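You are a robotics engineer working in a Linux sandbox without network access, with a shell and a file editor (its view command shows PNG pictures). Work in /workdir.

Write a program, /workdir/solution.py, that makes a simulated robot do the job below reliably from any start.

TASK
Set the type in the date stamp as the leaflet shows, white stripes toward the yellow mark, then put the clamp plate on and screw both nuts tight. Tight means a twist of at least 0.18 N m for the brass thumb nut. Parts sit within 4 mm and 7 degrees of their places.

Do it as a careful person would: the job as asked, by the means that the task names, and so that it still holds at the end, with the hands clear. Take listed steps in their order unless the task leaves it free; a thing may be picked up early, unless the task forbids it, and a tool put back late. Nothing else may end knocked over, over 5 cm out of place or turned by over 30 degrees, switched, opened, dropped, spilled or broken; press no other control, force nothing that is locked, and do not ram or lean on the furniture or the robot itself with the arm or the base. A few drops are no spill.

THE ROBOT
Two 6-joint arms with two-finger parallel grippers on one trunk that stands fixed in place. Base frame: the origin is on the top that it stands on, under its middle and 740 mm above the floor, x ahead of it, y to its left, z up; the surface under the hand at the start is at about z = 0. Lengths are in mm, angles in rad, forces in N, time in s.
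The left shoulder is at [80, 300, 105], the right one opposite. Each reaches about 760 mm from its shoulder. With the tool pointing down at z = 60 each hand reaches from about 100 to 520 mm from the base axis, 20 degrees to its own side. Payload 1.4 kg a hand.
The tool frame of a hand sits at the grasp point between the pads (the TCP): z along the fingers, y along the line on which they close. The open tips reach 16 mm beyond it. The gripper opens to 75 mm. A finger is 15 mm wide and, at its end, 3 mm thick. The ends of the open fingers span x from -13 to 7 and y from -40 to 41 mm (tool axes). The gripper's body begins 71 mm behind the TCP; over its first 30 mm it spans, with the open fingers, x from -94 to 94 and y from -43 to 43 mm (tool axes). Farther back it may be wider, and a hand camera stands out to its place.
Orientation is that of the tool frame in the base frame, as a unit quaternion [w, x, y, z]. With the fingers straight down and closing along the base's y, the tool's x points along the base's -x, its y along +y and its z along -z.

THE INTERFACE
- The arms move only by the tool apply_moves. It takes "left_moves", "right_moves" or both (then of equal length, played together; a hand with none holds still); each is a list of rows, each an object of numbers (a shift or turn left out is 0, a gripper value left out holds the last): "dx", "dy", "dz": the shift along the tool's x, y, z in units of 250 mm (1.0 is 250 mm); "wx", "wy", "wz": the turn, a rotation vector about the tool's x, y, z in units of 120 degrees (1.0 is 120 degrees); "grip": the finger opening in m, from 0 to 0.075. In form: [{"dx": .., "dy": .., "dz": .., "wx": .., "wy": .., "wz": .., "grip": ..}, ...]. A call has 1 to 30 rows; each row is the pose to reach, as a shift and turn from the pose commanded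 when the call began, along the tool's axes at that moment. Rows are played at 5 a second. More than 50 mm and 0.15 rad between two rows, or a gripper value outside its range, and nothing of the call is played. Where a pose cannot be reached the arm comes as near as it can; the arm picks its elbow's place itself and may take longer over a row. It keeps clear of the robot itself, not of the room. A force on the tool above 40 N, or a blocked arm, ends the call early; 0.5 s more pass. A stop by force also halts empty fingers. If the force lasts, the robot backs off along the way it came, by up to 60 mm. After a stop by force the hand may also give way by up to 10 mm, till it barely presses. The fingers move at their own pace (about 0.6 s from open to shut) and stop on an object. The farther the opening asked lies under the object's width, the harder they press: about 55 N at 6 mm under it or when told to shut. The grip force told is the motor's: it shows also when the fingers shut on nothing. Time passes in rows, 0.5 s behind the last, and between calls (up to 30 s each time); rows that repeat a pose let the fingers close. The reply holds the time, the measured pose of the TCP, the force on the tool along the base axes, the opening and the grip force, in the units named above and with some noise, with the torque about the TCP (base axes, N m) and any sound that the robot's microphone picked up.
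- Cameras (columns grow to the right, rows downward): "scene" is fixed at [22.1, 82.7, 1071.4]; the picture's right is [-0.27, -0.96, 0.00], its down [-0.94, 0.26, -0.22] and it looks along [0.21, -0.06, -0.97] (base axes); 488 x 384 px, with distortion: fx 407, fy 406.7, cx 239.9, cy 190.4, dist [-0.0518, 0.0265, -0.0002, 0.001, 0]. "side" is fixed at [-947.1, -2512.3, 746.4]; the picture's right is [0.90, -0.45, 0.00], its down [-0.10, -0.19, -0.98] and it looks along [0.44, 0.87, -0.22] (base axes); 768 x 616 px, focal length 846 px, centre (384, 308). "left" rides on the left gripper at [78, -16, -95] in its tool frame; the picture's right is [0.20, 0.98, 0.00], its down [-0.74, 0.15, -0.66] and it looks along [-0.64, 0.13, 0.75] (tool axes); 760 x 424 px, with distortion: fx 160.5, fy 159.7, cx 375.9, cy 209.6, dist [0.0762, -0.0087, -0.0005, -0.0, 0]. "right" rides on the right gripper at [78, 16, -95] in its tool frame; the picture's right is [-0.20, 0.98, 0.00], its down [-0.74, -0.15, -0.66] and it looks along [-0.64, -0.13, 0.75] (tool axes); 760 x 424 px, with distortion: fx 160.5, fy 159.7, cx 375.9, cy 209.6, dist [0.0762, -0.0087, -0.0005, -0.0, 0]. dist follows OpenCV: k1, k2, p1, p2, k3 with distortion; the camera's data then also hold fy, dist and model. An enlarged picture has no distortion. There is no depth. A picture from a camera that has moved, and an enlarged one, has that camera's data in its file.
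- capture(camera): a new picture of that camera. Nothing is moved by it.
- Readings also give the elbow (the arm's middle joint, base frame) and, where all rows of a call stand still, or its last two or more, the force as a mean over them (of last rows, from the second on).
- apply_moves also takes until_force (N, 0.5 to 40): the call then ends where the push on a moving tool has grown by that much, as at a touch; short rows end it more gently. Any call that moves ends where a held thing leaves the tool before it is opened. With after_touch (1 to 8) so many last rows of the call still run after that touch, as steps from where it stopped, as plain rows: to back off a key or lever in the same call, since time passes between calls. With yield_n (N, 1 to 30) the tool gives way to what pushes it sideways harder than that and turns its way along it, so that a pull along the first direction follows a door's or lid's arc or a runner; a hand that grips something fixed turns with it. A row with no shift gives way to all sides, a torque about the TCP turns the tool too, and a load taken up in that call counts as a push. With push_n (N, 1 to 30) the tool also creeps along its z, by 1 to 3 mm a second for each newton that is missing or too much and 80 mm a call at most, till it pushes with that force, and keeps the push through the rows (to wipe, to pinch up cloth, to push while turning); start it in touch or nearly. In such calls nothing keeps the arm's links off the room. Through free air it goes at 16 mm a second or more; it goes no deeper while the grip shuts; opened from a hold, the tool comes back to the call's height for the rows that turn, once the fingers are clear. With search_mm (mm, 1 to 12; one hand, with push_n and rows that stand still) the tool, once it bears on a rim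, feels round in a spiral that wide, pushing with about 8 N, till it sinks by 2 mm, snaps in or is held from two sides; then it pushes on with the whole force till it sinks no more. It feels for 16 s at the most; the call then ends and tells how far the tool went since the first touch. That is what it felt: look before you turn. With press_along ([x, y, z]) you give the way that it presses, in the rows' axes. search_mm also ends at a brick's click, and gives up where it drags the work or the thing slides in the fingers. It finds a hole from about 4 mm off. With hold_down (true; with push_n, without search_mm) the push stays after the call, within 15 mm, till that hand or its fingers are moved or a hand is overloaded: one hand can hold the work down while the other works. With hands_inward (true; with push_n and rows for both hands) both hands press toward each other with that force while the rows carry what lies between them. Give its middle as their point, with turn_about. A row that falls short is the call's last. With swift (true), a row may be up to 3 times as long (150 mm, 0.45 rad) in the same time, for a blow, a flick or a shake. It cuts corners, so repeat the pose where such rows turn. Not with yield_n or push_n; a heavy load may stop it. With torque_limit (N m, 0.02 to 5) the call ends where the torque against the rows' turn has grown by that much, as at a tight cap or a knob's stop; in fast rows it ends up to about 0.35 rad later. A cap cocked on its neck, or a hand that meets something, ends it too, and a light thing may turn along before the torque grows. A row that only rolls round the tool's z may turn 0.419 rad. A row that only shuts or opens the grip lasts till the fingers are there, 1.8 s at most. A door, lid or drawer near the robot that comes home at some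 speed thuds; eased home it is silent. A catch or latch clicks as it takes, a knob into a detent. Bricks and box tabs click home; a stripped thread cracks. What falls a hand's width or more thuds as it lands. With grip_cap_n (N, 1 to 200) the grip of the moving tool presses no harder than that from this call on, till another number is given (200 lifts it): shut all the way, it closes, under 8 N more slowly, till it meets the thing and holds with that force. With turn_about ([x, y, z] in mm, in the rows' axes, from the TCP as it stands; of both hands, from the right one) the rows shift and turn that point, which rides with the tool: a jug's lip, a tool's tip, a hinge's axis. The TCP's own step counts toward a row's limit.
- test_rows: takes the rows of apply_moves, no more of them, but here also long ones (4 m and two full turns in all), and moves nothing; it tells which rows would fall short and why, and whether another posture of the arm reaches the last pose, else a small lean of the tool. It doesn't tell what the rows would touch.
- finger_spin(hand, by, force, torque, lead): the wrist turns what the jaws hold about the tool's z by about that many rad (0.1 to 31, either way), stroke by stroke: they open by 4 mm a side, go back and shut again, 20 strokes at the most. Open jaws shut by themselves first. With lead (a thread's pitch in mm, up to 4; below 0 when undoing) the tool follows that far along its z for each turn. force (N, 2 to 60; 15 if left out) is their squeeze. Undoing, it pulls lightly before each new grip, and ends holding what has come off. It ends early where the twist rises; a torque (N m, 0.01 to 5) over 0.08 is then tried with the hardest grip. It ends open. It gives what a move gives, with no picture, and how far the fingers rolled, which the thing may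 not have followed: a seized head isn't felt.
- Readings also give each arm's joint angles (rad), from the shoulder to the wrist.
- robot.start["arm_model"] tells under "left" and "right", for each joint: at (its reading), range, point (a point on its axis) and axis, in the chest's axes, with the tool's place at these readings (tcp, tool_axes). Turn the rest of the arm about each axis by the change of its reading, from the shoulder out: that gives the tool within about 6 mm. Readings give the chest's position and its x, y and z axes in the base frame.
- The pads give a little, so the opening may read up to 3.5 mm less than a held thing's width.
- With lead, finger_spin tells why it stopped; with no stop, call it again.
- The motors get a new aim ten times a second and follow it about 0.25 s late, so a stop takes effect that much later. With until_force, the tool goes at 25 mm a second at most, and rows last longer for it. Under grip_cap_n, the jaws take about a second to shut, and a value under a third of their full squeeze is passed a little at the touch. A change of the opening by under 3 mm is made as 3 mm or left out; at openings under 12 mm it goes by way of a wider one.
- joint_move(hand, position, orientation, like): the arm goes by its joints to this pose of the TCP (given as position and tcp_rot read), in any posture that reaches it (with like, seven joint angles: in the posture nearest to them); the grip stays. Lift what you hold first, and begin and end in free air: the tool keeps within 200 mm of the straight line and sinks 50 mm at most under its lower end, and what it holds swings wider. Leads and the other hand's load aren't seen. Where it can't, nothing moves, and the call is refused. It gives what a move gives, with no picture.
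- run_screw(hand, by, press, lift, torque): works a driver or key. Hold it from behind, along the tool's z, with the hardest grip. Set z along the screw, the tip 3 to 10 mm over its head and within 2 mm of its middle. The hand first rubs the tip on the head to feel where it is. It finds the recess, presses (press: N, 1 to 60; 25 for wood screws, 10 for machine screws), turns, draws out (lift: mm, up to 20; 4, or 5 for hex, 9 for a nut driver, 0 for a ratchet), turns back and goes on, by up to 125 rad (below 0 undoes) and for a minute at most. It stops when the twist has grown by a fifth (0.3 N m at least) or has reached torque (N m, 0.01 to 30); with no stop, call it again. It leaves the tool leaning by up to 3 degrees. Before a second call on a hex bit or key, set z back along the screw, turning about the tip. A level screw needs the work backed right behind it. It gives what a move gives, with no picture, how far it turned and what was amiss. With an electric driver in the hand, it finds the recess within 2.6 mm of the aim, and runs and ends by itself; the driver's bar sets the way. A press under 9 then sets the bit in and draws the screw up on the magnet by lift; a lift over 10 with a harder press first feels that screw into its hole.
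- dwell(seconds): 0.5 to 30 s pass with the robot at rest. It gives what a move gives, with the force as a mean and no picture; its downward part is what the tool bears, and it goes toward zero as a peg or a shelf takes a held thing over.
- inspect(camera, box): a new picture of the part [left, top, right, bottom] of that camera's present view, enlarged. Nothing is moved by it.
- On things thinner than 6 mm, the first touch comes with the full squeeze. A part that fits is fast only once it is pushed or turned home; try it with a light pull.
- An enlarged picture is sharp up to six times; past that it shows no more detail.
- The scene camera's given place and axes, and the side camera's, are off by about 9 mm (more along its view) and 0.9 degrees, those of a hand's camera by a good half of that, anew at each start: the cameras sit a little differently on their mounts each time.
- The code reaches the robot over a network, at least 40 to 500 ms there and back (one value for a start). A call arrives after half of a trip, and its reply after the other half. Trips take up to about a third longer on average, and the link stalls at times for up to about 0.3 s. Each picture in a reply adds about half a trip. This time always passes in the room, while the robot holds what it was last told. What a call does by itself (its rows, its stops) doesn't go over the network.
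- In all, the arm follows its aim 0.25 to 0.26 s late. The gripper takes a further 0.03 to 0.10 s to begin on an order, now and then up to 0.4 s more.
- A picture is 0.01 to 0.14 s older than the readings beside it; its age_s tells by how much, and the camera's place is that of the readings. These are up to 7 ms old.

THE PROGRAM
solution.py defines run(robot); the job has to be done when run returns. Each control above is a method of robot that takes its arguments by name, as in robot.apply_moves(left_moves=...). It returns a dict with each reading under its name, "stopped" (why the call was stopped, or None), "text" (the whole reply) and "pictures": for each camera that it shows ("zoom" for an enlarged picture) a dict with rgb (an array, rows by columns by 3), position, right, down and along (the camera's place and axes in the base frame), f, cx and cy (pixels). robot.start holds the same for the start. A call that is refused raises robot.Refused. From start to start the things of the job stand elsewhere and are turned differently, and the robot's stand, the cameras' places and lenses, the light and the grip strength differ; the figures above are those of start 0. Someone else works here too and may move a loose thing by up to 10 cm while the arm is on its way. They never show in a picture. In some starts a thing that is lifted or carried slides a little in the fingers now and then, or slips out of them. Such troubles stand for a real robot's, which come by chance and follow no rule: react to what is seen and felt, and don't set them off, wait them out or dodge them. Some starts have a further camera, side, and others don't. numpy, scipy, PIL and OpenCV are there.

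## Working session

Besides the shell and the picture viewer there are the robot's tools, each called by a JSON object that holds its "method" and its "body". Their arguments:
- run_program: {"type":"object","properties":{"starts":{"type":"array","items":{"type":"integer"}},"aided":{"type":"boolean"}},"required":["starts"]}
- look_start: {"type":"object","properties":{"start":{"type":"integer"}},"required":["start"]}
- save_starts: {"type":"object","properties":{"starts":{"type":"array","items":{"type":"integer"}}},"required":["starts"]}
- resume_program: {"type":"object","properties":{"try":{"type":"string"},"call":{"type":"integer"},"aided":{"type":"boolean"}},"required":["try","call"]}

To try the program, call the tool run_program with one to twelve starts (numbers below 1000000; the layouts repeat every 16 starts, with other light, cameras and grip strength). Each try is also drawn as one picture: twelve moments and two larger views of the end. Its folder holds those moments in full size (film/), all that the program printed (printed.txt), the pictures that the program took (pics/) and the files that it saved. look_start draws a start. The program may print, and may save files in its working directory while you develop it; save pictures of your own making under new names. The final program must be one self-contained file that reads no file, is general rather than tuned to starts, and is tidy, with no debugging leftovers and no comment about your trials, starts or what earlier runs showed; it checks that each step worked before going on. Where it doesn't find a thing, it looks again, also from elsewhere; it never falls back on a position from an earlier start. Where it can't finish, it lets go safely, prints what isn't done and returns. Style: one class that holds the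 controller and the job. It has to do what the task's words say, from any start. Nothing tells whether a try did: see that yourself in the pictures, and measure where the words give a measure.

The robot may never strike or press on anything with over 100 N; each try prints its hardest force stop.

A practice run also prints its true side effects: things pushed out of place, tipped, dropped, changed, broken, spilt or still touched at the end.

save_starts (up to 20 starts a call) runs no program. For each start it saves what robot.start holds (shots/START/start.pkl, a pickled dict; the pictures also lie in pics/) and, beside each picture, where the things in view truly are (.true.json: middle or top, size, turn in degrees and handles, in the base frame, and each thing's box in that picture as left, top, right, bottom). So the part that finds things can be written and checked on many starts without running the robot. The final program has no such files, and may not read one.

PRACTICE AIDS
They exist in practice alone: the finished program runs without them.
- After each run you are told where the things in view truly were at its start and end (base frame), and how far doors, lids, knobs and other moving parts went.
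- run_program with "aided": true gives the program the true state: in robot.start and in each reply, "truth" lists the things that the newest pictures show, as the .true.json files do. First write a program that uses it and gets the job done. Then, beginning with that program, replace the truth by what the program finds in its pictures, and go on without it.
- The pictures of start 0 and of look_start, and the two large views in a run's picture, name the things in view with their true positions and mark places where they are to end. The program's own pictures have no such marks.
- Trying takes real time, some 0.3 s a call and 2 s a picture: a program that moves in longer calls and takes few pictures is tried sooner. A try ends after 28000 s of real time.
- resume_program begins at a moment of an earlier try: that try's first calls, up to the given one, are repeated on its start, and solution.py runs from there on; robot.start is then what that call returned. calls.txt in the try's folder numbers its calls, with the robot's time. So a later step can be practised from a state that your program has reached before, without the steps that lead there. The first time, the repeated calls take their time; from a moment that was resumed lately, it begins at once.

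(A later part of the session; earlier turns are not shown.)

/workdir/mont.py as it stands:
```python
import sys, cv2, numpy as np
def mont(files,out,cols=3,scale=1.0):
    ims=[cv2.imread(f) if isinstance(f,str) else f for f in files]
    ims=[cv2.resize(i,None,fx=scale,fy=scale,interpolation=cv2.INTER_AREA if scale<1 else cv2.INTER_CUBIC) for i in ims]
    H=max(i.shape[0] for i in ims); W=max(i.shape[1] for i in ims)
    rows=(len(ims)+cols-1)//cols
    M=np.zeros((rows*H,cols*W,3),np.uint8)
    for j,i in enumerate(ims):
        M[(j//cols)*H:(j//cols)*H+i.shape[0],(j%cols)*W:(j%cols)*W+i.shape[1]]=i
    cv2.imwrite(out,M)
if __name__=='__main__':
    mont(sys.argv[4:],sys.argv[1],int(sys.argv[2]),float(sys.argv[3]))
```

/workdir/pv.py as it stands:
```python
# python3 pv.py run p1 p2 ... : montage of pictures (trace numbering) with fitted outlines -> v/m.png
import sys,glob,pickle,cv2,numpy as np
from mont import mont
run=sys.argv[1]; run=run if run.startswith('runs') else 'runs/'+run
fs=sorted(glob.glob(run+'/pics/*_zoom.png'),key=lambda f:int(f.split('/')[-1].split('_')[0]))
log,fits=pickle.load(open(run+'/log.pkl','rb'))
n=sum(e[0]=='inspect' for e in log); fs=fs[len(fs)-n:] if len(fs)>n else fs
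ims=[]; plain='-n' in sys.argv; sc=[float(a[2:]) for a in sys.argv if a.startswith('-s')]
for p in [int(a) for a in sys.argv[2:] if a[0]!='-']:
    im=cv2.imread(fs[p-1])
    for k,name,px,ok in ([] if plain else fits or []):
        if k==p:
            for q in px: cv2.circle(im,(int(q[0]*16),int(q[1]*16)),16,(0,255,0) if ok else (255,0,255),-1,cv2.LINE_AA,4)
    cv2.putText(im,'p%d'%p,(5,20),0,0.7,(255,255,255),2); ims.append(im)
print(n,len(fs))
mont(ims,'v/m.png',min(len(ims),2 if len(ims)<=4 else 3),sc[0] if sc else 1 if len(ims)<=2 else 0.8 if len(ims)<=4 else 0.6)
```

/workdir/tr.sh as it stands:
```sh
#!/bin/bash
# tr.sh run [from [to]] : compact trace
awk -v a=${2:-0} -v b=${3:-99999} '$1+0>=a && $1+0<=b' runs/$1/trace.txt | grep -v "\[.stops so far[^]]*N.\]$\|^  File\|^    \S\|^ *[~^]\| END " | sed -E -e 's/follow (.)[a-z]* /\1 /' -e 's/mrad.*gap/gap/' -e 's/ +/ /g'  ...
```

```bash
cd /workdir && W=190 ./tr.sh 043_start119 0 26; cat ck.py
```

```text
 0 p0 0.0 RESUMED /workdir/runs/040_start119/ck_391.pkl
 0 p0 0.0 INSTALL clamp plate call 391 offsets [array([-0.1, 0.5, -0.7, 0.5, 0.6, 4.7]), array([ 0.4, -0.3, 0.6, -0.7, -1.7, 7.1])]
 0 p0 0.0 miss clamp plate [-0.04 0.02 -0.01 -0. 0.01 0.18]
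 0 p0 0.0 INSTALL nut 1 call 391 offsets [array([-0.1, 0.5, -0.7, 0.5, 0.6, 4.7]), array([ 0.4, -0.3, 0.6, -0.7, -1.7, 7.1])]
 0 p0 0.0 > shift_holder
 0 p0 0.0 plan nut 1 None
 0 p0 0.0 > shove nut 1
 1 p0 429.4 r [680.6 -8.7 47.6] err [ 1.1 -1.1 5.2] gap 0.0 F [1.4, 2.1, 2.0] M 0.04
 2 p1 429.4 identify brass [724. -8. 12.] None None None
 2 p1 429.4 fit nut 1 right sup 0.89 share 1.00 surp 1.5 [-0. -2.7 0.9 -0. -0.1 -0.2]
 2 p1 429.4 look right nut 1 True [727.3 -7.9 0.1 -0. -0.1 0. ] facing 0
 4 p1 431.2 settle right [ 0.1 -1.2 -0.2] [ 0.2 -0.1 -0. ] lag [ 4. -14. 15. -7. -3. 5.]
 5 p1 432.6 r [714.7 -6.9 38.7] err [0.7 1. 5.7] gap 0.0 F [-11.0, -4.6, 0.0] M -0.05
 6 p1 434.2 r [715. -7.7 25.7] err [1. 0.2 6.7] gap 0.0 F [0.2, 1.6, 1.8] M -0.06
 7 p1 439.2 r [640.2 -82.3 16.3] err [ 0.4 -0.1 -2.7] gap 0.0 F [5.3, 1.9, -0.8] M -0.08
 8 p1 440.8 r [640.5 -82.8 64.7] err [ 0.3 -0.5 -1.5] gap 0.0 F [3.1, 1.5, -3.4] M -0.08
 8 p1 440.8 > search
 8 p1 440.8 > discover scene
 10 p3 440.8 fit nut 1 scene sup 0.80 share 1.00 surp 0.4 [-0.6 -0. 0.7 0.1 -0.3 0. ]
 10 p3 440.8 fit nut 1 scene sup 0.33 share 1.00 surp 0.2 [ 0.4 0.1 -0.5 0. -0.2 -0. ]
 10 p3 440.8 fit nut 1 scene sup 0.49 share 1.00 surp 2.1 [ 0.1 0. -2.1 -0.2 0.2 0. ]
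 10 p3 440.8 identify brass [726. -8. 12.] nut 1 [726.7 -8.4 0. -0. -0.1 -0. ] 0
 10 p3 440.8 plan nut 1 None
 10 p3 440.8 > shove nut 1
 11 p3 448.7 r [677.8 -6.9 44.4] err [-0.8 1.4 1.9] gap 0.0 F [-10.9, -5.1, -0.2] M 0.08
 12 p4 448.7 fit nut 1 right sup 0.91 share 1.00 surp 0.3 [-0.6 -1.1 1.1 0. 0.3 0. ]
 12 p4 448.7 fit nut 1 right sup 0.55 share 1.00 surp 1.7 [-5.7 -0.9 -4.6 0.2 0.2 0. ]
 12 p4 448.7 fit nut 1 right sup 0.49 share 1.00 surp 1.5 [ 2.5 -0.4 2. -3.3 -0. -0. ]
 12 p4 448.7 identify brass [722. -2. 12.] nut 1 [726.6 -8.4 0.1 0. -0.1 -0. ] 0
 12 p4 448.7 look right nut 1 True [726.6 -8.4 0.1 0. -0.1 -0. ] facing 0
 14 p4 450.7 settle right [-0.3 -1. 0.4] [ 0.2 -0.2 -0.2] lag [ -6. -17. 13. -13. 17. -9.]
 15 p4 452.1 r [714.1 -9. 37.3] err [ 0.7 -0.6 4.2] gap 0.0 F [-9.9, -4.9, -0.2] M -0.07
 16 p4 453.7 r [714.6 -8.3 24.6] err [1.3 0.2 5.5] gap 0.0 F [-3.3, -1.0, 2.1] M -0.02
 17 p4 458.7 r [639.5 -83.1 16.5] err [ 0.3 -0.4 -2.6] gap 0.0 F [4.4, 3.0, -2.4] M -0.04
 18 p4 460.5 r [639.6 -83.1 65.3] err [ 0.2 -0. -1.1] gap 0.0 F [-3.9, -1.4, -2.9] M -0.03
 18 p4 460.5 > search
 18 p4 460.5 > discover scene
 20 p6 460.5 fit nut 1 scene sup 0.82 share 1.00 surp 0.4 [-0.6 -0.2 0.8 0.1 -0.3 0. ]
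 20 p6 460.5 fit nut 1 scene sup 0.41 share 1.00 surp 0.2 [-0.2 0.5 -0.4 0.2 -0. -0. ]
 20 p6 460.5 fit nut 1 scene sup 0.46 share 1.00 surp 2.0 [-0. -0.2 -2.1 0.6 0.3 -0. ]
 20 p6 460.5 identify brass [725. -9. 12.] nut 1 [725.7 -9.3 0. -0. -0. -0. ] 0
 20 p6 460.5 plan nut 1 None
 20 p6 460.5 > shove nut 1
 21 p6 468.4 r [677.7 -8.1 43.2] err [0.1 1.2 0.7] gap 0.0 F [-9.6, -6.0, -0.9] M 0.04
 22 p7 468.4 identify brass [721. -7. 12.] None None None
 22 p7 468.4 fit nut 1 right sup 0.88 share 1.00 surp 0.3 [-0.3 0. 0.1 0.1 -0. 0. ]
 22 p7 468.4 look right nut 1 True [725.6 -9.4 0.1 0. -0.1 -0. ] facing 0
 25 p7 471.1 settle right [ 0.8 -0.7 0.2] [0.1 0. 0. ] lag [ 2. -15. -7. 4. 7. -6.]
 26 p7 472.4 r [712.1 -9.3 36.6] err [-0.3 0. 3.5] gap 0.0 F [-9.0, -4.1, -0.4] M -0.07
from dry import *
np.set_printoptions(linewidth=200,precision=2,suppress=True)
def job(f):
    j=J.DateStampJob.__new__(J.DateStampJob); vars(j).update(pickle.load(open(f,'rb')))
    for p in j.parts: p.shape=(J.block_shape(p.shape.colour,J.BLOCK_LENGTHS[p.name.split()[1]]) if 'block' in p.name else J.nut_shape() if 'nut' in p.name else J.plate_shape(p.parent is j.holder) if 'plate' in p.name else J.holder_shape())
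    return j
```

```bash
cd /workdir && for f in $(grep -l "> shove" runs/*/trace.txt); do echo "== $f  $(tail -n 2 $(dirname $f)/printed.txt | head -1 | cut -c1-60)"; grep -a -A22 "> shove" $f | grep -a "> shove\|identify.*\(nut\|block\)" | sed -E 's/ +/ /g' | cut -c1-120 | head -8; done 2>&1 | tail -70
```

```text
== runs/036_start87/trace.txt  The type is set and both nuts are tight.
 0 p0 0.0 > shove nut 1
 3 p1 428.0 identify brass [728. -8. 12.] nut 1 [726.5 -8.3 0.1 -0. -0. -0. ] 0
 19 p8 444.8 > shove nut 1
 21 p9 453.5 identify brass [ 688. -100. 12.] nut 1 [ 692.4 -101.4 0.1 -0. -0. -0. ] 0
 37 p16 467.4 identify brass [ 693. -139. 12.] nut 1 [ 693.3 -139.6 -0. 0. 0. 0. ] 0
 37 p16 467.4 > shove nut 1
 39 p17 476.5 identify brass [ 688. -141. 12.] nut 1 [ 693.2 -139.6 0.1 -0. -0. 0. ] 0
 55 p24 490.5 identify brass [ 686. -177. 12.] nut 1 [ 686.7 -177.3 0. -0. 0. 0. ] 0
== runs/038_start103/trace.txt  The type is set and both nuts are tight.
 416 p158 529.9 > shove nut 1
 418 p159 540.5 identify brass [722. -6. 12.] nut 1 [726.3 -5.7 0.1 0. 0. 0. ] 0
 437 p168 564.6 > shove nut 1
 439 p169 576.0 identify brass [692. 85. 12.] nut 1 [693. 83.9 0.2 -0. -0.1 0. ] 0
 470 p190 602.0 > shove nut 1
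 472 p191 616.7 identify brass [691. 155. 12.] nut 1 [692.5 154.8 0. 0. 0.2 0. ] 0
== runs/038_start99/trace.txt  The type is set and both nuts are tight.
 254 p112 280.7 > shove blue month block
 256 p113 287.1 identify blue [32. 77. 12.] blue month block [ 28.3 77. 0.1 -0.1 -0.3 110.5] 3.0
 380 p161 441.6 > shove blue year block
== runs/040_start115/trace.txt  The type is set and both nuts are tight.
 292 p112 354.3 > shove blue year block
 295 p113 363.5 identify blue [679. 48. 12.] blue year block [676.6 49.1 -0.2 -0.2 -0.2 145.4] 2.0
 310 p120 382.5 identify blue [661. 83. 12.] blue year block [659.5 83.1 -0.1 -0.2 -0.1 155.3] 0
== runs/040_start119/trace.txt  Not done: nut 1, nut 2.
 391 p130 417.2 > shove nut 1
 394 p131 430.4 identify brass [724. -5. 12.] nut 1 [727.3 -7.2 0.1 -0.1 -0.1 0. ] 0
 408 p138 445.9 > shove nut 1
 410 p139 454.1 identify brass [682. -93. 12.] nut 1 [692.9 -95. 0.1 0. -0.1 -0. ] 0
 425 p146 469.9 identify brass [ 677. -189. 12.] nut 1 [ 677.5 -190.7 0. -0. -0. -0. ] 0
 425 p146 469.9 > shove nut 1
 427 p147 478.6 identify brass [ 673. -191. 12.] nut 1 [ 677.4 -190.6 0.1 -0.1 -0. -0. ] 0
 442 p154 493.9 identify brass [ 661. -222. 12.] nut 1 [ 661.7 -223.3 -0. 0. -0. -0. ] 0
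== runs/043_start119/trace.txt  Not done: nut 1, nut 2.
 0 p0 0.0 > shove nut 1
 10 p3 440.8 identify brass [726. -8. 12.] nut 1 [726.7 -8.4 0. -0. -0.1 -0. ] 0
 10 p3 440.8 > shove nut 1
 12 p4 448.7 identify brass [722. -2. 12.] nut 1 [726.6 -8.4 0.1 0. -0.1 -0. ] 0
 20 p6 460.5 identify brass [725. -9. 12.] nut 1 [725.7 -9.3 0. -0. -0. -0. ] 0
 20 p6 460.5 > shove nut 1
 31 p9 480.4 identify brass [724. -10. 12.] nut 1 [725. -10.1 0. -0. -0. -0. ] 0
 31 p9 480.4 > shove nut 1
```

```bash
cd /workdir && W=150 ./tr.sh 040_start119 391 442 | grep -v "fit \|discover" | head -60; python3 pv.py 043_start119 1 4 -s0.8
```

```text
 391 p130 417.2 holder right True [ 385.8 -29.1 0.3 -0. 0.2 -177.8]
 391 p130 417.2 miss clamp plate [-0.04 0.02 -0.01 -0. 0.01 0.18]
 391 p130 417.2 INSTALL nut 1 call 391 offsets [array([-0.1, 0.5, -0.7, 0.5, 0.6, 4.7]), array([ 0.4, -0.3, 0.6, -0.7, -1.7, 7.1])]
 391 p130 417.2 > shift_holder
 391 p130 417.2 plan nut 1 None
 391 p130 417.2 > shove nut 1
 391 p130 417.2 > park right
 392 p130 425.3 r [ 265.3 -236. 182.7] err [1. 0.8 3.1] gap 72.5 F [-0.9, 2.5, 1.1] M -0.1
 393 p130 430.4 l [698. 30. 36.9] err [0.6 0.6 3.2] gap 0.0 F [-10.0, 2.7, 1.3] M -0.05
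 394 p131 430.4 identify brass [724. -5. 12.] nut 1 [727.3 -7.2 0.1 -0.1 -0.1 0. ] 0
 394 p131 430.4 look left nut 1 True [727.3 -7.2 0.1 -0.1 -0.1 0. ] facing 0
 396 p131 432.2 settle left [ 0.5 1. -0.4] [-0.2 -0.1 -0.2] lag [ -2. -10. 1. 9. 3. 0.]
 397 p131 433.4 l [721.2 19.3 22.3] err [-0.3 -0.5 3. ] gap 0.0 F [-8.0, 2.1, 2.6] M -0.03
 398 p131 434.8 l [731.3 15.3 16. ] err [ 0.2 -0.4 2.5] gap 0.0 F [-10.4, 3.5, 1.6] M -0.03
 399 p131 439.6 l [693.1 -79.1 16.3] err [2.1 2.1 2.9] gap 0.0 F [-12.7, 8.1, 1.4] M -0.07
 400 p131 441.2 l [692.7 -78.4 60.7] err [-0.4 0.7 -5.6] gap 0.0 F [-3.8, 2.4, -2.5] M -0.04
 400 p131 441.2 > search
 405 p136 441.2 > park left 0
 406 p136 445.9 l [273.2 300.4 180.6] err [-0.6 0.4 1.1] gap 0.0 F [2.0, -0.4, 3.4] M 0.06
 406 p136 445.9 > park right 0
 408 p138 445.9 identify brass [693. -94. 12.] nut 1 [693.2 -94.8 0. -0. -0. -0. ] 0
 408 p138 445.9 plan nut 1 None
 408 p138 445.9 > shove nut 1
 409 p138 454.1 r [656.8 -62.6 35.3] err [0.3 1.7 1.6] gap 0.0 F [-4.1, -3.6, 1.5] M 0.04
 410 p139 454.1 identify brass [682. -93. 12.] nut 1 [692.9 -95. 0.1 0. -0.1 -0. ] 0
 410 p139 454.1 look right nut 1 True [692.9 -95. 0.1 0. -0.1 -0. ] facing 0
 413 p139 456.6 settle right [ 0.3 -0.4 -0.5] [ 0.3 -0.1 0.3] lag [ 3. -10. -2. 1. -4. -6.]
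 414 p139 458.2 r [684.1 -70.4 24.6] err [ 2.2 -0.8 5.3] gap 0.0 F [2.0, 1.5, -1.1] M -0.06
 415 p139 459.6 r [693.4 -72.1 17.6] err [ 1.2 -0.4 4.2] gap 0.0 F [-8.5, -5.1, 1.4] M -0.03
 416 p139 464.4 r [ 672.5 -173.4 11.7] err [ 0.7 1.2 -1.8] gap 0.0 F [5.6, 4.1, -1.5] M -0.09
 417 p139 466.1 r [ 672.5 -174.3 56.3] err [ 0. -0.9 -5.4] gap 0.0 F [-3.7, -1.3, -2.5] M -0.06
 417 p139 466.1 > search
 422 p144 466.1 > park left 0
 422 p144 466.1 > park right 0
 423 p144 469.9 r [ 264.8 -237.9 181.4] err [ 0.6 -1.1 1.8] gap 0.0 F [2.9, 1.5, 2.9] M 0.04
 425 p146 469.9 identify brass [ 677. -189. 12.] nut 1 [ 677.5 -190.7 0. -0. -0. -0. ] 0
 425 p146 469.9 plan nut 1 None
 425 p146 469.9 > shove nut 1
 426 p146 478.6 r [ 652.5 -153.9 44. ] err [0.3 1.8 1.4] gap 0.0 F [6.1, 2.6, 0.4] M -0.02
 427 p147 478.6 identify brass [ 673. -191. 12.] nut 1 [ 677.4 -190.6 0.1 -0.1 -0. -0. ] 0
 427 p147 478.6 look right nut 1 True [ 677.4 -190.6 0.1 -0.1 -0. -0. ] facing 0
 430 p147 481.2 settle right [-0.2 -0.9 -0.9] [ 0. -0.1 0.1] lag [ 4. -11. 0. 15. 12. 6.]
 431 p147 482.4 r [ 672.1 -164.7 25.7] err [-1.3 -0.3 2.3] gap 0.0 F [-10.2, -5.7, -0.1] M -0.07
 432 p147 483.8 r [ 681.8 -167.3 17.7] err [-0. 0.6 2. ] gap 0.0 F [-7.4, -2.7, -0.4] M -0.08
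 433 p147 486.4 r [ 664.8 -207.1 12.6] err [ 0.2 2.4 -3.1] gap 0.0 F [8.6, 4.7, -0.6] M -0.05
 434 p147 488.0 r [ 664.8 -207.2 57.4] err [-0. -0.1 -5.1] gap 0.0 F [-6.3, -2.4, -2.4] M 0.04
 434 p147 488.0 > search
 439 p152 488.0 > park left 0
 439 p152 488.0 > park right 0
 440 p152 493.9 r [ 264.1 -236.7 179.1] err [-0.1 0.2 -0.5] gap 0.0 F [2.2, 0.2, 4.1] M 0.04
 442 p154 493.9 identify brass [ 661. -222. 12.] nut 1 [ 661.7 -223.3 -0. 0. -0. -0. ] 0
 442 p154 493.9 plan nut 1 None
 442 p154 493.9 > shove nut 1
 442 p154 493.9 PRINT Trouble: no way to handle the nut 1 was found.
 442 p154 493.9 > recover left
 442 p154 493.9 > recover right
 442 p154 493.9 plan nut 1 None
 442 p154 493.9 > shove nut 1
 442 p154 493.9 PRINT Trouble: no way to handle the nut 1 was found.
 442 p154 493.9 > recover left
21 21
```

View /workdir/v/m.png

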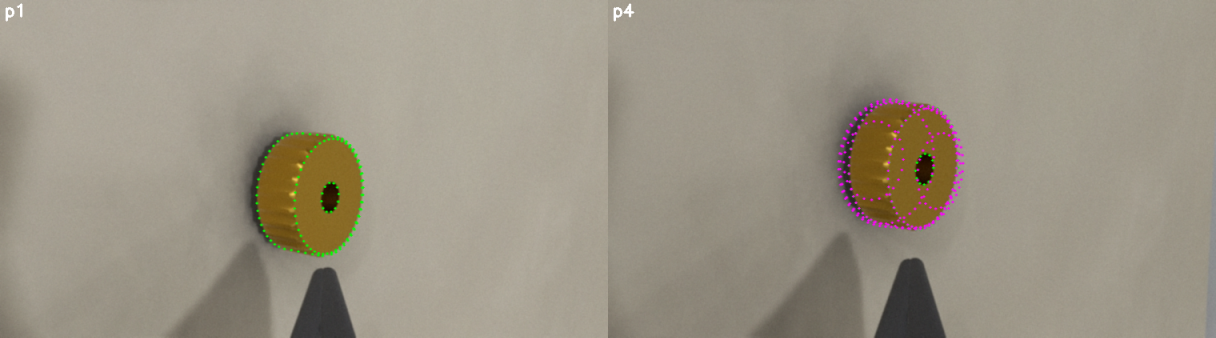

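```bash
cd /workdir && W=150 ./tr.sh 036_start87 0 100 | grep -v "fit \|discover\|park\|search" | sed -n 1,75p
```

```text
 0 p0 0.0 RESUMED /workdir/runs/033_start87/ck_415.pkl
 0 p0 0.0 INSTALL clamp plate call 415 offsets [array([-0.1, 0.3, -0.8, 0.4, 0.7, 4.5]), array([ 0.3, -0.2, 0.3, -0.3, -1.7, 7. ])]
 0 p0 0.0 miss clamp plate [-0. 0.21 0.07 0. -0.03 0.01]
 0 p0 0.0 INSTALL nut 1 call 415 offsets [array([-0.1, 0.3, -0.8, 0.4, 0.7, 4.5]), array([ 0.3, -0.2, 0.3, -0.3, -1.7, 7. ])]
 0 p0 0.0 plan nut 1 None
 0 p0 0.0 > shove nut 1
 1 p0 424.4 r [ 271.5 -268.3 182.3] err [ 0. -0.2 2.7] gap 72.4 F [1.4, 1.2, 3.5] M -0.07
 2 p0 428.0 l [694.6 28.8 36.3] err [-1.9 0.4 2.6] gap 0.0 F [-9.4, 3.7, 1.7] M -0.02
 3 p1 428.0 identify brass [728. -8. 12.] nut 1 [726.5 -8.3 0.1 -0. -0. -0. ] 0
 3 p1 428.0 look left nut 1 True [726.5 -8.3 0.1 -0. -0. -0. ] facing 0
 7 p1 431.4 settle left [ 0.7 -0.2 -0.5] [ 0.1 -0.2 0.1] lag [ 2. 17. 6. 12. -0. -6.]
 8 p1 432.6 l [722. 18.8 20.4] err [1.4 0.1 1.1] gap 0.0 F [-12.1, 4.3, 1.6] M -0.05
 9 p1 433.9 l [729.9 13.9 14.2] err [-0.4 -0.7 0.8] gap 0.0 F [-11.9, 4.1, 1.6] M 0.08
 10 p1 438.6 l [692.8 -82.8 18.2] err [ 2.7 -0.5 4.7] gap 0.0 F [-9.6, 6.3, 1.2] M -0.07
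 11 p1 440.2 l [694. -84. 66.] err [ 1.2 -1.2 -2.2] gap 0.0 F [7.6, -3.8, -1.6] M -0.08
 17 p6 444.8 l [273.1 301.1 179.5] err [-0.7 1.1 -0.1] gap 0.0 F [3.5, -0.6, 1.7] M 0.09
 19 p8 444.8 identify brass [ 692. -101. 12.] nut 1 [ 692.5 -101.4 -0. 0. 0. -0. ] 0
 19 p8 444.8 plan nut 1 None
 19 p8 444.8 > shove nut 1
 20 p8 453.5 r [652.4 -77.4 46. ] err [-3.3 1.2 3.4] gap 0.0 F [-9.3, -5.4, -0.5] M 0.0
 21 p9 453.5 identify brass [ 688. -100. 12.] nut 1 [ 692.4 -101.4 0.1 -0. -0. -0. ] 0
 21 p9 453.5 look right nut 1 True [ 692.4 -101.4 0.1 -0. -0. -0. ] facing 0
 25 p9 456.8 settle right [-0.7 0.5 0.2] [ 0.1 -0. -0. ] lag [ 3. 14. 21. -6. -6. -7.]
 26 p9 458.1 r [679.1 -78.8 26.6] err [ 0.6 -0.2 3.2] gap 0.0 F [-8.7, -4.1, 0.1] M -0.08
 27 p9 459.5 r [688.2 -78.4 20.7] err [0.4 0.1 5. ] gap 0.0 F [-8.2, -4.3, 0.9] M -0.09
 28 p9 462.1 r [ 687.6 -122.7 13.7] err [-0.1 0.9 -2. ] gap 0.0 F [6.6, 3.3, -0.8] M -0.08
 29 p9 463.7 r [ 689. -123.1 58.9] err [ 1.4 -0.4 -4.8] gap 0.0 F [5.2, 2.4, -2.3] M -0.04
 35 p14 467.4 r [ 274.3 -267.2 182.6] err [2.9 0.8 3. ] gap 0.0 F [2.8, 1.0, 3.2] M 0.05
 37 p16 467.4 identify brass [ 693. -139. 12.] nut 1 [ 693.3 -139.6 -0. 0. 0. 0. ] 0
 37 p16 467.4 plan nut 1 None
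 37 p16 467.4 > shove nut 1
 38 p16 476.5 r [ 659.5 -111.8 46.3] err [-2.2 -1.7 3.7] gap 0.0 F [-0.8, -0.2, 1.3] M 0.01
 39 p17 476.5 identify brass [ 688. -141. 12.] nut 1 [ 693.2 -139.6 0.1 -0. -0. 0. ] 0
 39 p17 476.5 look right nut 1 True [ 693.2 -139.6 0.1 -0. -0. 0. ] facing 0
 43 p17 480.1 settle right [-1.3 -1.7 -1.1] [ 0.2 -0.1 0.1] lag [ 3. 12. 24. 0. -4. 7.]
 44 p17 481.2 r [ 684.2 -116.9 31.6] err [ 0. -2.4 8.2] gap 0.0 F [-3.0, -1.0, 0.9] M -0.06
 45 p17 482.8 r [ 694.7 -117.8 20.5] err [ 1.5 -1.5 4.8] gap 0.0 F [0.2, 1.1, 0.0] M -0.09
 46 p17 485.2 r [ 684.6 -160.3 13.5] err [ 0.2 0.2 -2.1] gap 0.0 F [11.7, 6.0, -1.8] M -0.1
 47 p17 486.7 r [ 685. -161.4 59. ] err [ 0.4 -1.1 -4.5] gap 0.0 F [-0.6, -0.3, -4.6] M 0.03
 53 p22 490.5 r [ 270.3 -267.9 181.2] err [-1.1 0.2 1.6] gap 0.0 F [1.7, 0.9, 2.0] M 0.06
 55 p24 490.5 identify brass [ 686. -177. 12.] nut 1 [ 686.7 -177.3 0. -0. 0. 0. ] 0
 55 p24 490.5 plan nut 1 ('right', array([ -7.8, -2.1, 15.9, -18. , 137. , 6.9]), 26)
 55 p24 490.5 > pick nut 1
 56 p24 495.5 r [ 651.6 -185.4 49.3] err [-0.3 1.2 2.2] gap 42.1 F [-10.7, -1.5, -1.8] M -0.1
 57 p25 495.5 identify brass [ 671. -178. 12.] nut 1 [ 686.8 -177.3 0. -0.1 0. 0. ] 0
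 57 p25 495.5 look right nut 1 True [ 686.8 -177.3 0. -0.1 0. 0. ] facing 0
 58 p25 496.9 r [ 661.6 -184.4 38. ] err [-0. -0.5 2. ] gap 42.1 F [-12.4, -2.1, -0.7] M -0.04
 59 p26 496.9 identify brass [ 668. -181. 12.] nut 1 [ 686.7 -177.3 0. -0.1 -0. 0. ] 0
 59 p26 496.9 look right nut 1 True [ 686.7 -177.3 0. -0.1 -0. 0. ] facing 0
 59 p26 496.9 settle right [ 1.6 -0.4 3. ] [0.2 0.2 0.1] lag [ -5. -19. 18. 5. 11. 5.]
 60 p26 498.1 r [ 671.1 -182. 22.7] err [-2. -1.1 0.1] gap 42.1 F [-8.5, -2.3, -0.8] M -0.05
 61 p26 499.3 r [ 680. -179.2 17.8] err [1. 0.1 1.9] gap 42.1 F [-9.4, -2.5, 0.1] M 0.04
 61 p26 499.3 settle right [2. 0.1 0.7] [-0. 0.5 -0.1] lag [ -5. -18. 20. -15. 10. -3.]
 62 p26 500.8 grip right 0 24.1
 63 p26 501.8 r [ 678.2 -179.3 18.4] err [ 0.5 0.4 -5. ] gap 24.1 F [-4.2, -1.6, -0.5] M 0.0
 64 p26 503.0 r [ 653.3 -188.1 40.4] err [-1.1 -2.2 -7.7] gap 24.1 F [9.9, 2.9, 0.6] M -0.06
 65 p27 503.0 hold [ -6.8 -1.8 17.7 -17.7 136.9 6.9]
 65 p27 503.0 plan nut 1 {'seated': np.False_, 'place': array([ 330., -140., 0., 0., 0., -30.])}
 65 p27 503.0 > set_down right
 66 p27 507.7 r [ 299.3 -130. 51.9] err [0.7 1.5 2. ] gap 24.1 F [2.1, -0.6, -0.5] M 0.07
 67 p28 507.7 hold [ -7. -1.9 17.8 -17.7 136.7 6.9]
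 68 p28 509.1 r [ 318.5 -138.2 23.1] err [-1.3 -1. -1.4] gap 24.1 F [0.1, 1.1, 1.9] M -0.07
 69 p28 510.0 r [ 323. -137. 17.9] err [0. 1.2 0.9] gap 24.1 F [-0.9, 0.8, 3.4] M 0.0
 70 p28 511.0 grip right 37.1 37.1
 71 p28 512.4 r [ 295.6 -128.7 50.2] err [-0.1 2. 1.4] gap 37.1 F [0.4, -1.3, -2.3] M 0.06
 71 p28 512.4 plan nut 1 ('right', array([ -0. , -0. , 19. , 68.9, 166.3, -0. ]), 26)
 71 p28 512.4 > pick nut 1
 72 p28 515.2 r [ 331.8 -140.7 60.6] err [ 1.8 -0.7 -0.4] gap 42.1 F [-0.4, -0.7, -1.2] M 0.05
 73 p29 515.2 identify brass [ 328. -137. 12.] nut 1 [ 329.5 -139.9 -0. 0. 0. -30. ] 0
 73 p29 515.2 look right nut 1 True [ 329.5 -139.9 -0. 0. 0. -30. ] facing 0
 74 p29 516.6 r [ 328.7 -140.7 43.4] err [-0.8 -0.8 -2.5] gap 42.1 F [-0.3, -0.2, 2.1] M 0.05
 75 p30 516.6 identify brass [ 328. -136. 12.] nut 1 [ 329.5 -139.7 -0. 0. 0. -30. ] 0
 75 p30 516.6 look right nut 1 True [ 329.5 -139.7 -0. 0. 0. -30. ] facing 0
 75 p30 516.6 settle right [ 2.1 0.9 -1.2] [ 0. 0.2 -0.3] lag [ -3. -13. 3. 1. -10. -5.]
 76 p30 517.9 r [ 329.3 -139.8 27.1] err [-0.2 -0.1 -0.8] gap 42.1 F [0.6, -1.0, 2.2] M 0.03
```

```bash
cd /workdir && W=150 ./tr.sh 040_start115 292 312 | grep -v "fit \|discover\|park\|search"; W=150 ./tr.sh 038_start99 254 285 | grep -v "fit \|discover\|park\|search" | head -20;  W=150 ./tr.sh 038_start99 380 400 | grep -v "fit \|discover\|park\|search" | head -20; cat dry.py
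```

```text
 292 p112 354.3 look left blue month True [-13.6 -15.2 19. -0.6 0.3 0.3] facing 2.0
 292 p112 354.3 > recover left
 292 p112 354.3 > recover right
 292 p112 354.3 miss blue month [ 0.87 -0.19 -0.97 -0.59 0.3 0.31]
 292 p112 354.3 INSTALL blue year call 292 offsets [array([ 2.5, 0.3, 0.1, 2.3, -0.8, -1. ]), array([ 0.9, -0. , -0. , -1.1, 0.3, 0.5])]
 292 p112 354.3 plan blue year None
 292 p112 354.3 > shove blue year
 294 p112 363.5 r [654.2 10. 44.2] err [0.1 1. 1.6] gap 0.0 F [4.0, 1.5, 2.0] M 0.04
 295 p113 363.5 identify blue [679. 48. 12.] blue year [676.6 49.1 -0.2 -0.2 -0.2 145.4] 2.0
 295 p113 363.5 look right blue year True [676.6 49.1 -0.2 -0.2 -0.2 145.4] facing 2.0
 297 p113 366.1 settle right [-0.6 -1.2 -0.3] [ 0.1 -0. -0.2] lag [ -1. -10. 11. -9. 6. -3.]
 298 p113 367.5 r [674.8 18.3 25.2] err [-0.1 1.2 1.8] gap 0.0 F [-10.7, -5.2, 0.0] M -0.01
 299 p113 369.0 r [682. 22.2 17.8] err [-1.4 1.6 2.2] gap 0.0 F [-14.6, -6.7, 0.0] M -0.07
 300 p113 371.6 r [667.7 59.6 19. ] err [ 1.5 -2.6 3.4] gap 0.0 F [-8.3, -4.4, 0.0] M 0.08
 301 p113 373.4 r [666.8 58.2 54.4] err [ -0.9 -1.4 -14.6] gap 0.0 F [6.3, 3.6, -1.1] M 0.0
 307 p118 378.7 l [273.7 297.9 180. ] err [-0.1 -2.1 0.4] gap 23.1 F [2.9, -2.3, 3.5] M -0.04
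 308 p118 382.5 r [ 264.7 -236. 180.6] err [0.5 0.8 1. ] gap 0.0 F [2.8, 3.4, 4.4] M -0.09
 310 p120 382.5 identify blue [661. 83. 12.] blue year [659.5 83.1 -0.1 -0.2 -0.1 155.3] 0
 310 p120 382.5 > visit
 311 p120 386.4 r [473.7 -55.9 153.2] err [-1.6 -0.2 -1.9] gap 0.0 F [-5.4, -4.9, -3.1] M -0.05
 312 p121 386.4 identify blue [663. 85. 12.] blue year [659.6 83.2 -0.2 -0.2 -0.1 155.3] 1.0
 312 p121 386.4 look right blue year True [659.6 83.2 -0.2 -0.2 -0.1 155.3] facing 1.0
 312 p121 386.4 plan blue year ('left', array([ 9.1, -0. , 29.1, -168. , 0. , 64.5]), 14)
 312 p121 386.4 > pick blue year
 254 p112 280.7 identify blue [17. 71. 12.] None None None
 254 p112 280.7 look left blue month True [ 27.7 75.8 0. -0.1 -0.5 110.3] facing 2.0
 254 p112 280.7 plan blue month None
 254 p112 280.7 > shove blue month
 255 p112 287.1 r [27.4 77.6 87.3] err [-0.2 1.9 0.2] gap 0.0 F [0.0, 2.9, 3.3] M 0.04
 256 p113 287.1 identify blue [32. 77. 12.] blue month [ 28.3 77. 0.1 -0.1 -0.3 110.5] 3.0
 256 p113 287.1 look right blue month True [ 28.3 77. 0.1 -0.1 -0.3 110.5] facing 3.0
 258 p113 289.5 settle right [ 0.4 1.4 -1.6] [-0.3 0.1 0. ] lag [ 10. -8. 17. -8. -12. 7.]
 259 p113 290.8 r [28.7 76.9 57. ] err [ 0.5 0.1 -0.1] gap 0.0 F [-0.4, 0.4, 1.8] M -0.03
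 260 p113 292.1 r [28.6 77.4 51.6] err [0.4 0.5 6.4] gap 0.0 F [0.5, 3.9, 7.9] M -0.03
 261 p113 294.7 r [72.6 86.1 45.6] err [0.3 0.4 0.5] gap 0.0 F [-0.6, -1.1, 0.6] M -0.06
 262 p113 296.4 r [73.5 85.8 93.7] err [ 0.9 -0.3 -1.9] gap 0.0 F [-0.1, 3.7, -0.9] M -0.06
 262 p113 296.4 > recover left
 262 p113 296.4 > recover right
 268 p118 301.0 l [273.1 299.4 180.3] err [-0.7 -0.6 0.8] gap 23.1 F [2.2, -1.7, 2.3] M -0.06
 269 p118 304.2 r [ 272.3 -269.7 180.2] err [ 0.9 -1.7 0.6] gap 0.0 F [2.7, 2.4, 4.3] M -0.1
 271 p120 304.2 identify blue [61. 91. 12.] blue month [46. 85.4 9.8 62.1 87.7 80.1] 1.0
 271 p120 304.2 plan blue month ('left', array([ 2. , 9.6, 25.5, 98.6, -91.9, 32.5]), 28)
 271 p120 304.2 > pick blue month
 273 p120 311.3 l [ 97.2 111.7 44.6] err [ 0.7 -0.1 -1.1] gap 44.1 F [1.5, -2.3, 1.5] M 0.06
 380 p161 441.6 look left blue month True [-14.2 -15.1 19.3 -0. -0. 0.1] facing 2.0
 380 p161 441.6 > recover left
 380 p161 441.6 > recover right
 380 p161 441.6 miss blue month [ 0.26 -0.15 -0.72 -0.02 -0.04 0.12]
 380 p161 441.6 INSTALL blue year call 380 offsets [array([ 2.5, -0.3, 0.5, 2.7, -0.6, -1.4]), array([ 1.1, 0.2, -0.5, -0.5, 0.7, 0.6])]
 380 p161 441.6 plan blue year None
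 380 p161 441.6 > shove blue year
 381 p161 446.9 r [652.9 8.2 43.1] err [ 0.3 -4.6 0.5] gap 0.0 F [-10.5, -4.8, 1.2] M 0.04
 382 p162 446.9 identify blue [676. 51. 12.] None None None
 382 p162 446.9 look right blue year True [675.2 53.1 -0. -0.2 -0.1 145.6] facing 2.0
 383 p162 448.3 settle right [-0. -0.9 0.2] [ 0.3 -0. -0. ] lag [ -8. -15. 24. -12. 1. -12.]
 384 p162 449.9 r [673.9 20.7 25.7] err [ 0.5 -0.4 2.4] gap 0.0 F [-13.6, -6.1, 0.5] M 0.0
 385 p162 451.5 r [681.7 25. 17.8] err [-0.3 0.4 2.2] gap 0.0 F [-8.7, -3.4, -0.1] M 0.05
 386 p162 454.0 r [666.2 64.6 19.2] err [ 1.5 -1.6 3.7] gap 0.0 F [-3.6, -3.4, 1.8] M 0.08
 387 p162 455.8 r [665.6 63.1 53.5] err [ -0.6 -1.5 -15.8] gap 0.0 F [-1.3, -0.5, -1.3] M 0.01
 393 p167 460.4 l [275.1 298.9 180.1] err [ 1.3 -1.1 0.6] gap 23.1 F [2.4, -1.1, 1.5] M -0.04
 394 p167 464.1 r [ 270. -268.3 179.2] err [-1.4 -0.2 -0.4] gap 0.0 F [1.8, 1.9, 3.0] M -0.09
 396 p169 464.1 identify blue [658. 85. 12.] blue year [656.5 85.5 -0. -0.1 0. 157.6] 0
 396 p169 464.1 > visit
 397 p169 467.9 r [577.5 -70.1 137.5] err [-0. -1.8 0.2] gap 0.0 F [-9.7, -4.9, -4.7] M -0.01
from off import *
from scipy.spatial.transform import Rotation
J=load('abcd')
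class Kin:
    class Refused(Exception): pass
    def __init__(s,start): s.start=start; s.r={k:v for k,v in start.items() if k!='pictures'}; s.r['text']=''; s.r['stopped']=None; s.t=0; s.cmd={}
    def put(s,h,M):
        s.cmd[h]=M; s.r[h+'_position']=M[:3,3]; s.r[h+'_tcp_rot']=np.roll(Rotation.from_matrix(M[:3,:3]).as_quat(),1)
    def joint_move(s,hand,position,orientation,like):
        M=J.pose(position); M[:3,:3]=Rotation.from_quat(np.roll(orientation,-1)).as_matrix(); s.put(hand,M); s.t+=1; return s.r
    def apply_moves(s,left_moves=None,right_moves=None,**k):
        h='left' if left_moves else 'right'; rows=left_moves or right_moves; M0=s.cmd[h]; last=M0
        for r in rows:
            M=J.moved(M0,np.array([r[a] for a in('dx','dy','dz','wx','wy','wz')])*np.repeat([250,np.radians(120)],3)); d=J.between(last,M); last=M
            assert np.linalg.norm(d[:3])<50 and np.linalg.norm(d[3:])<.15,d
            if 'grip' in r: s.r[h+'_finger_gap']=r['grip']*1000 or s.width
        s.put(h,M); s.t+=.7+.2*len(rows); return s.r
def make(i):
    s=pickle.load(open(f'shots/{i}/start.pkl','rb')); R=Kin(s); j=J.DateStampJob(R); tr=truth(i); nuts=iter(j.nuts)
    for a in j.arms: a.lag*=0
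    for t in tr:
        M=J.pose(t['centre'][:2]+[0],np.radians(t['yaw'])*J.Z); n=t['name']
        if 'leaflet' in n: j.leaflet=J.Record(score=1,seen=np.linalg.inv(j.where(j.cameras['scene']))@M); continue
        p=next(nuts) if 'nut' in n else j.holder if 'holder' in n else [p for p in j.parts if p.name==n][0]
        j.attach(p,None,M,[1]*6); p.facing=2
    for p in j.parts:
        if not p.known: print('  (not in truth)',p.name); j.attach(p,None,J.pose((300,100,0)),[1]*6); p.facing=2
    j.map_room(); j.look=j.follow_holder=j.fills=lambda *a:True; j.settle=lambda *a:None; j.check_hold=lambda a:None; j.close_up=lambda *a:None
    tn=j.turn_nut; gl=j.glide
    def turn(arm,nut,tools,press): tn(arm,nut,tools,press); j.moves.append('%s%d/%d'%(arm.name[0],len(tools),np.degrees(np.arccos(-tools[0][2,2].clip(-1,1))))); nut.local[2,3]=38 if nut.parent is j.holder else nut.local[2,3]; j.pull=nut.parent is not j.holder; R.width=26; return True
    ri=j.rise
    def rise(arm,h):
        if h>6: ri(arm,h)
    j.turn_nut=turn; j.rise=rise
    dr=j.shove
    def drag(p):
        tips=[]; g=j.glide
        def gl2(a,t,*x,**k): tips.append((a,t)); g(a,t,*x,**k)
        j.glide=gl2
        try: dr(p)
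        finally: j.glide=g
        d=(tips[-1][1]-tips[-2][1])[:3,3]*(1,1,0); side=abs(tips[-1][1][:3,0]@J.unit(d)-1)<1e-4 and tips[-1][1][2,3]<22; d=d-5*J.unit(d)*side; p.local=J.pose(d)@p.local; p.known=True; j.moves.append(('PUSH' if side else 'DRAG')+':%s%d %s'%(tips[0][0].name[0],np.degrees(np.arccos(-tips[0][1][2,2])),d.round()))
    j.shove=drag
    pick=j.pick; j.moves=[]
    def pk(part,g): R.width=g.width; j.moves.append(part.name.replace(' block','')[0:7].replace(' ','')+':'+g.arm.name[0]+'%d'%np.degrees(np.arccos(-(j.where(part)@g.tool)[2,2].clip(-1,1)))); pick(part,g)
    j.pick=pk; return j,R
def why(j,a,tool,gap,spare=()):
    q=J.arm_joints(a.base,tool); lw=j.leeway(a,q)
    if lw<-0.5: return 'unreachable'
    c,r=j.spheres(a,q,gap); c,r=c[:-2],r[:-2]; out=[]
    obs=dict(j.fixtures); obs.update({"body%d"%k:b for k,b in enumerate(j.body)})
    for p in j.parts:
        if p not in spare:
            for k,s in enumerate(p.shape.solids): obs[p.name+str(k)]=(s@np.linalg.inv(j.where(p)),2)
    obs['floor']=(np.array([[0,0,1,0.]]),0)
    for n,(pl,m) in obs.items():
        d=(np.c_[c,np.ones(len(c))]@pl.T).max(1)-m-r
        if d.min()<3: out.append('%s %.1f (sphere %d)'%(str(n),d.min(),d.argmin()))
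    return 'leeway %.2f'%lw,out
if __name__=='__main__':
  for i in map(int,sys.argv[1:]) if sys.argv[1:] else range(16):
    t0=time.time(); j,R=make(i)
    try:
        for a in j.arms: j.park(a)
        for a in j.arms*2: st=j.viewpoint([a],j.loose(),np.ones(len(j.loose()))); j.travel(a,st.posture,75); j.park(a)
        j.survey=lambda:None; j.run()
    except RuntimeError as e: print('FAIL',e)
    print(i,'sim %.0f cpu %.0f'%(R.t,time.time()-t0),len(j.moves),' '.join(j.moves),flush=True)
```

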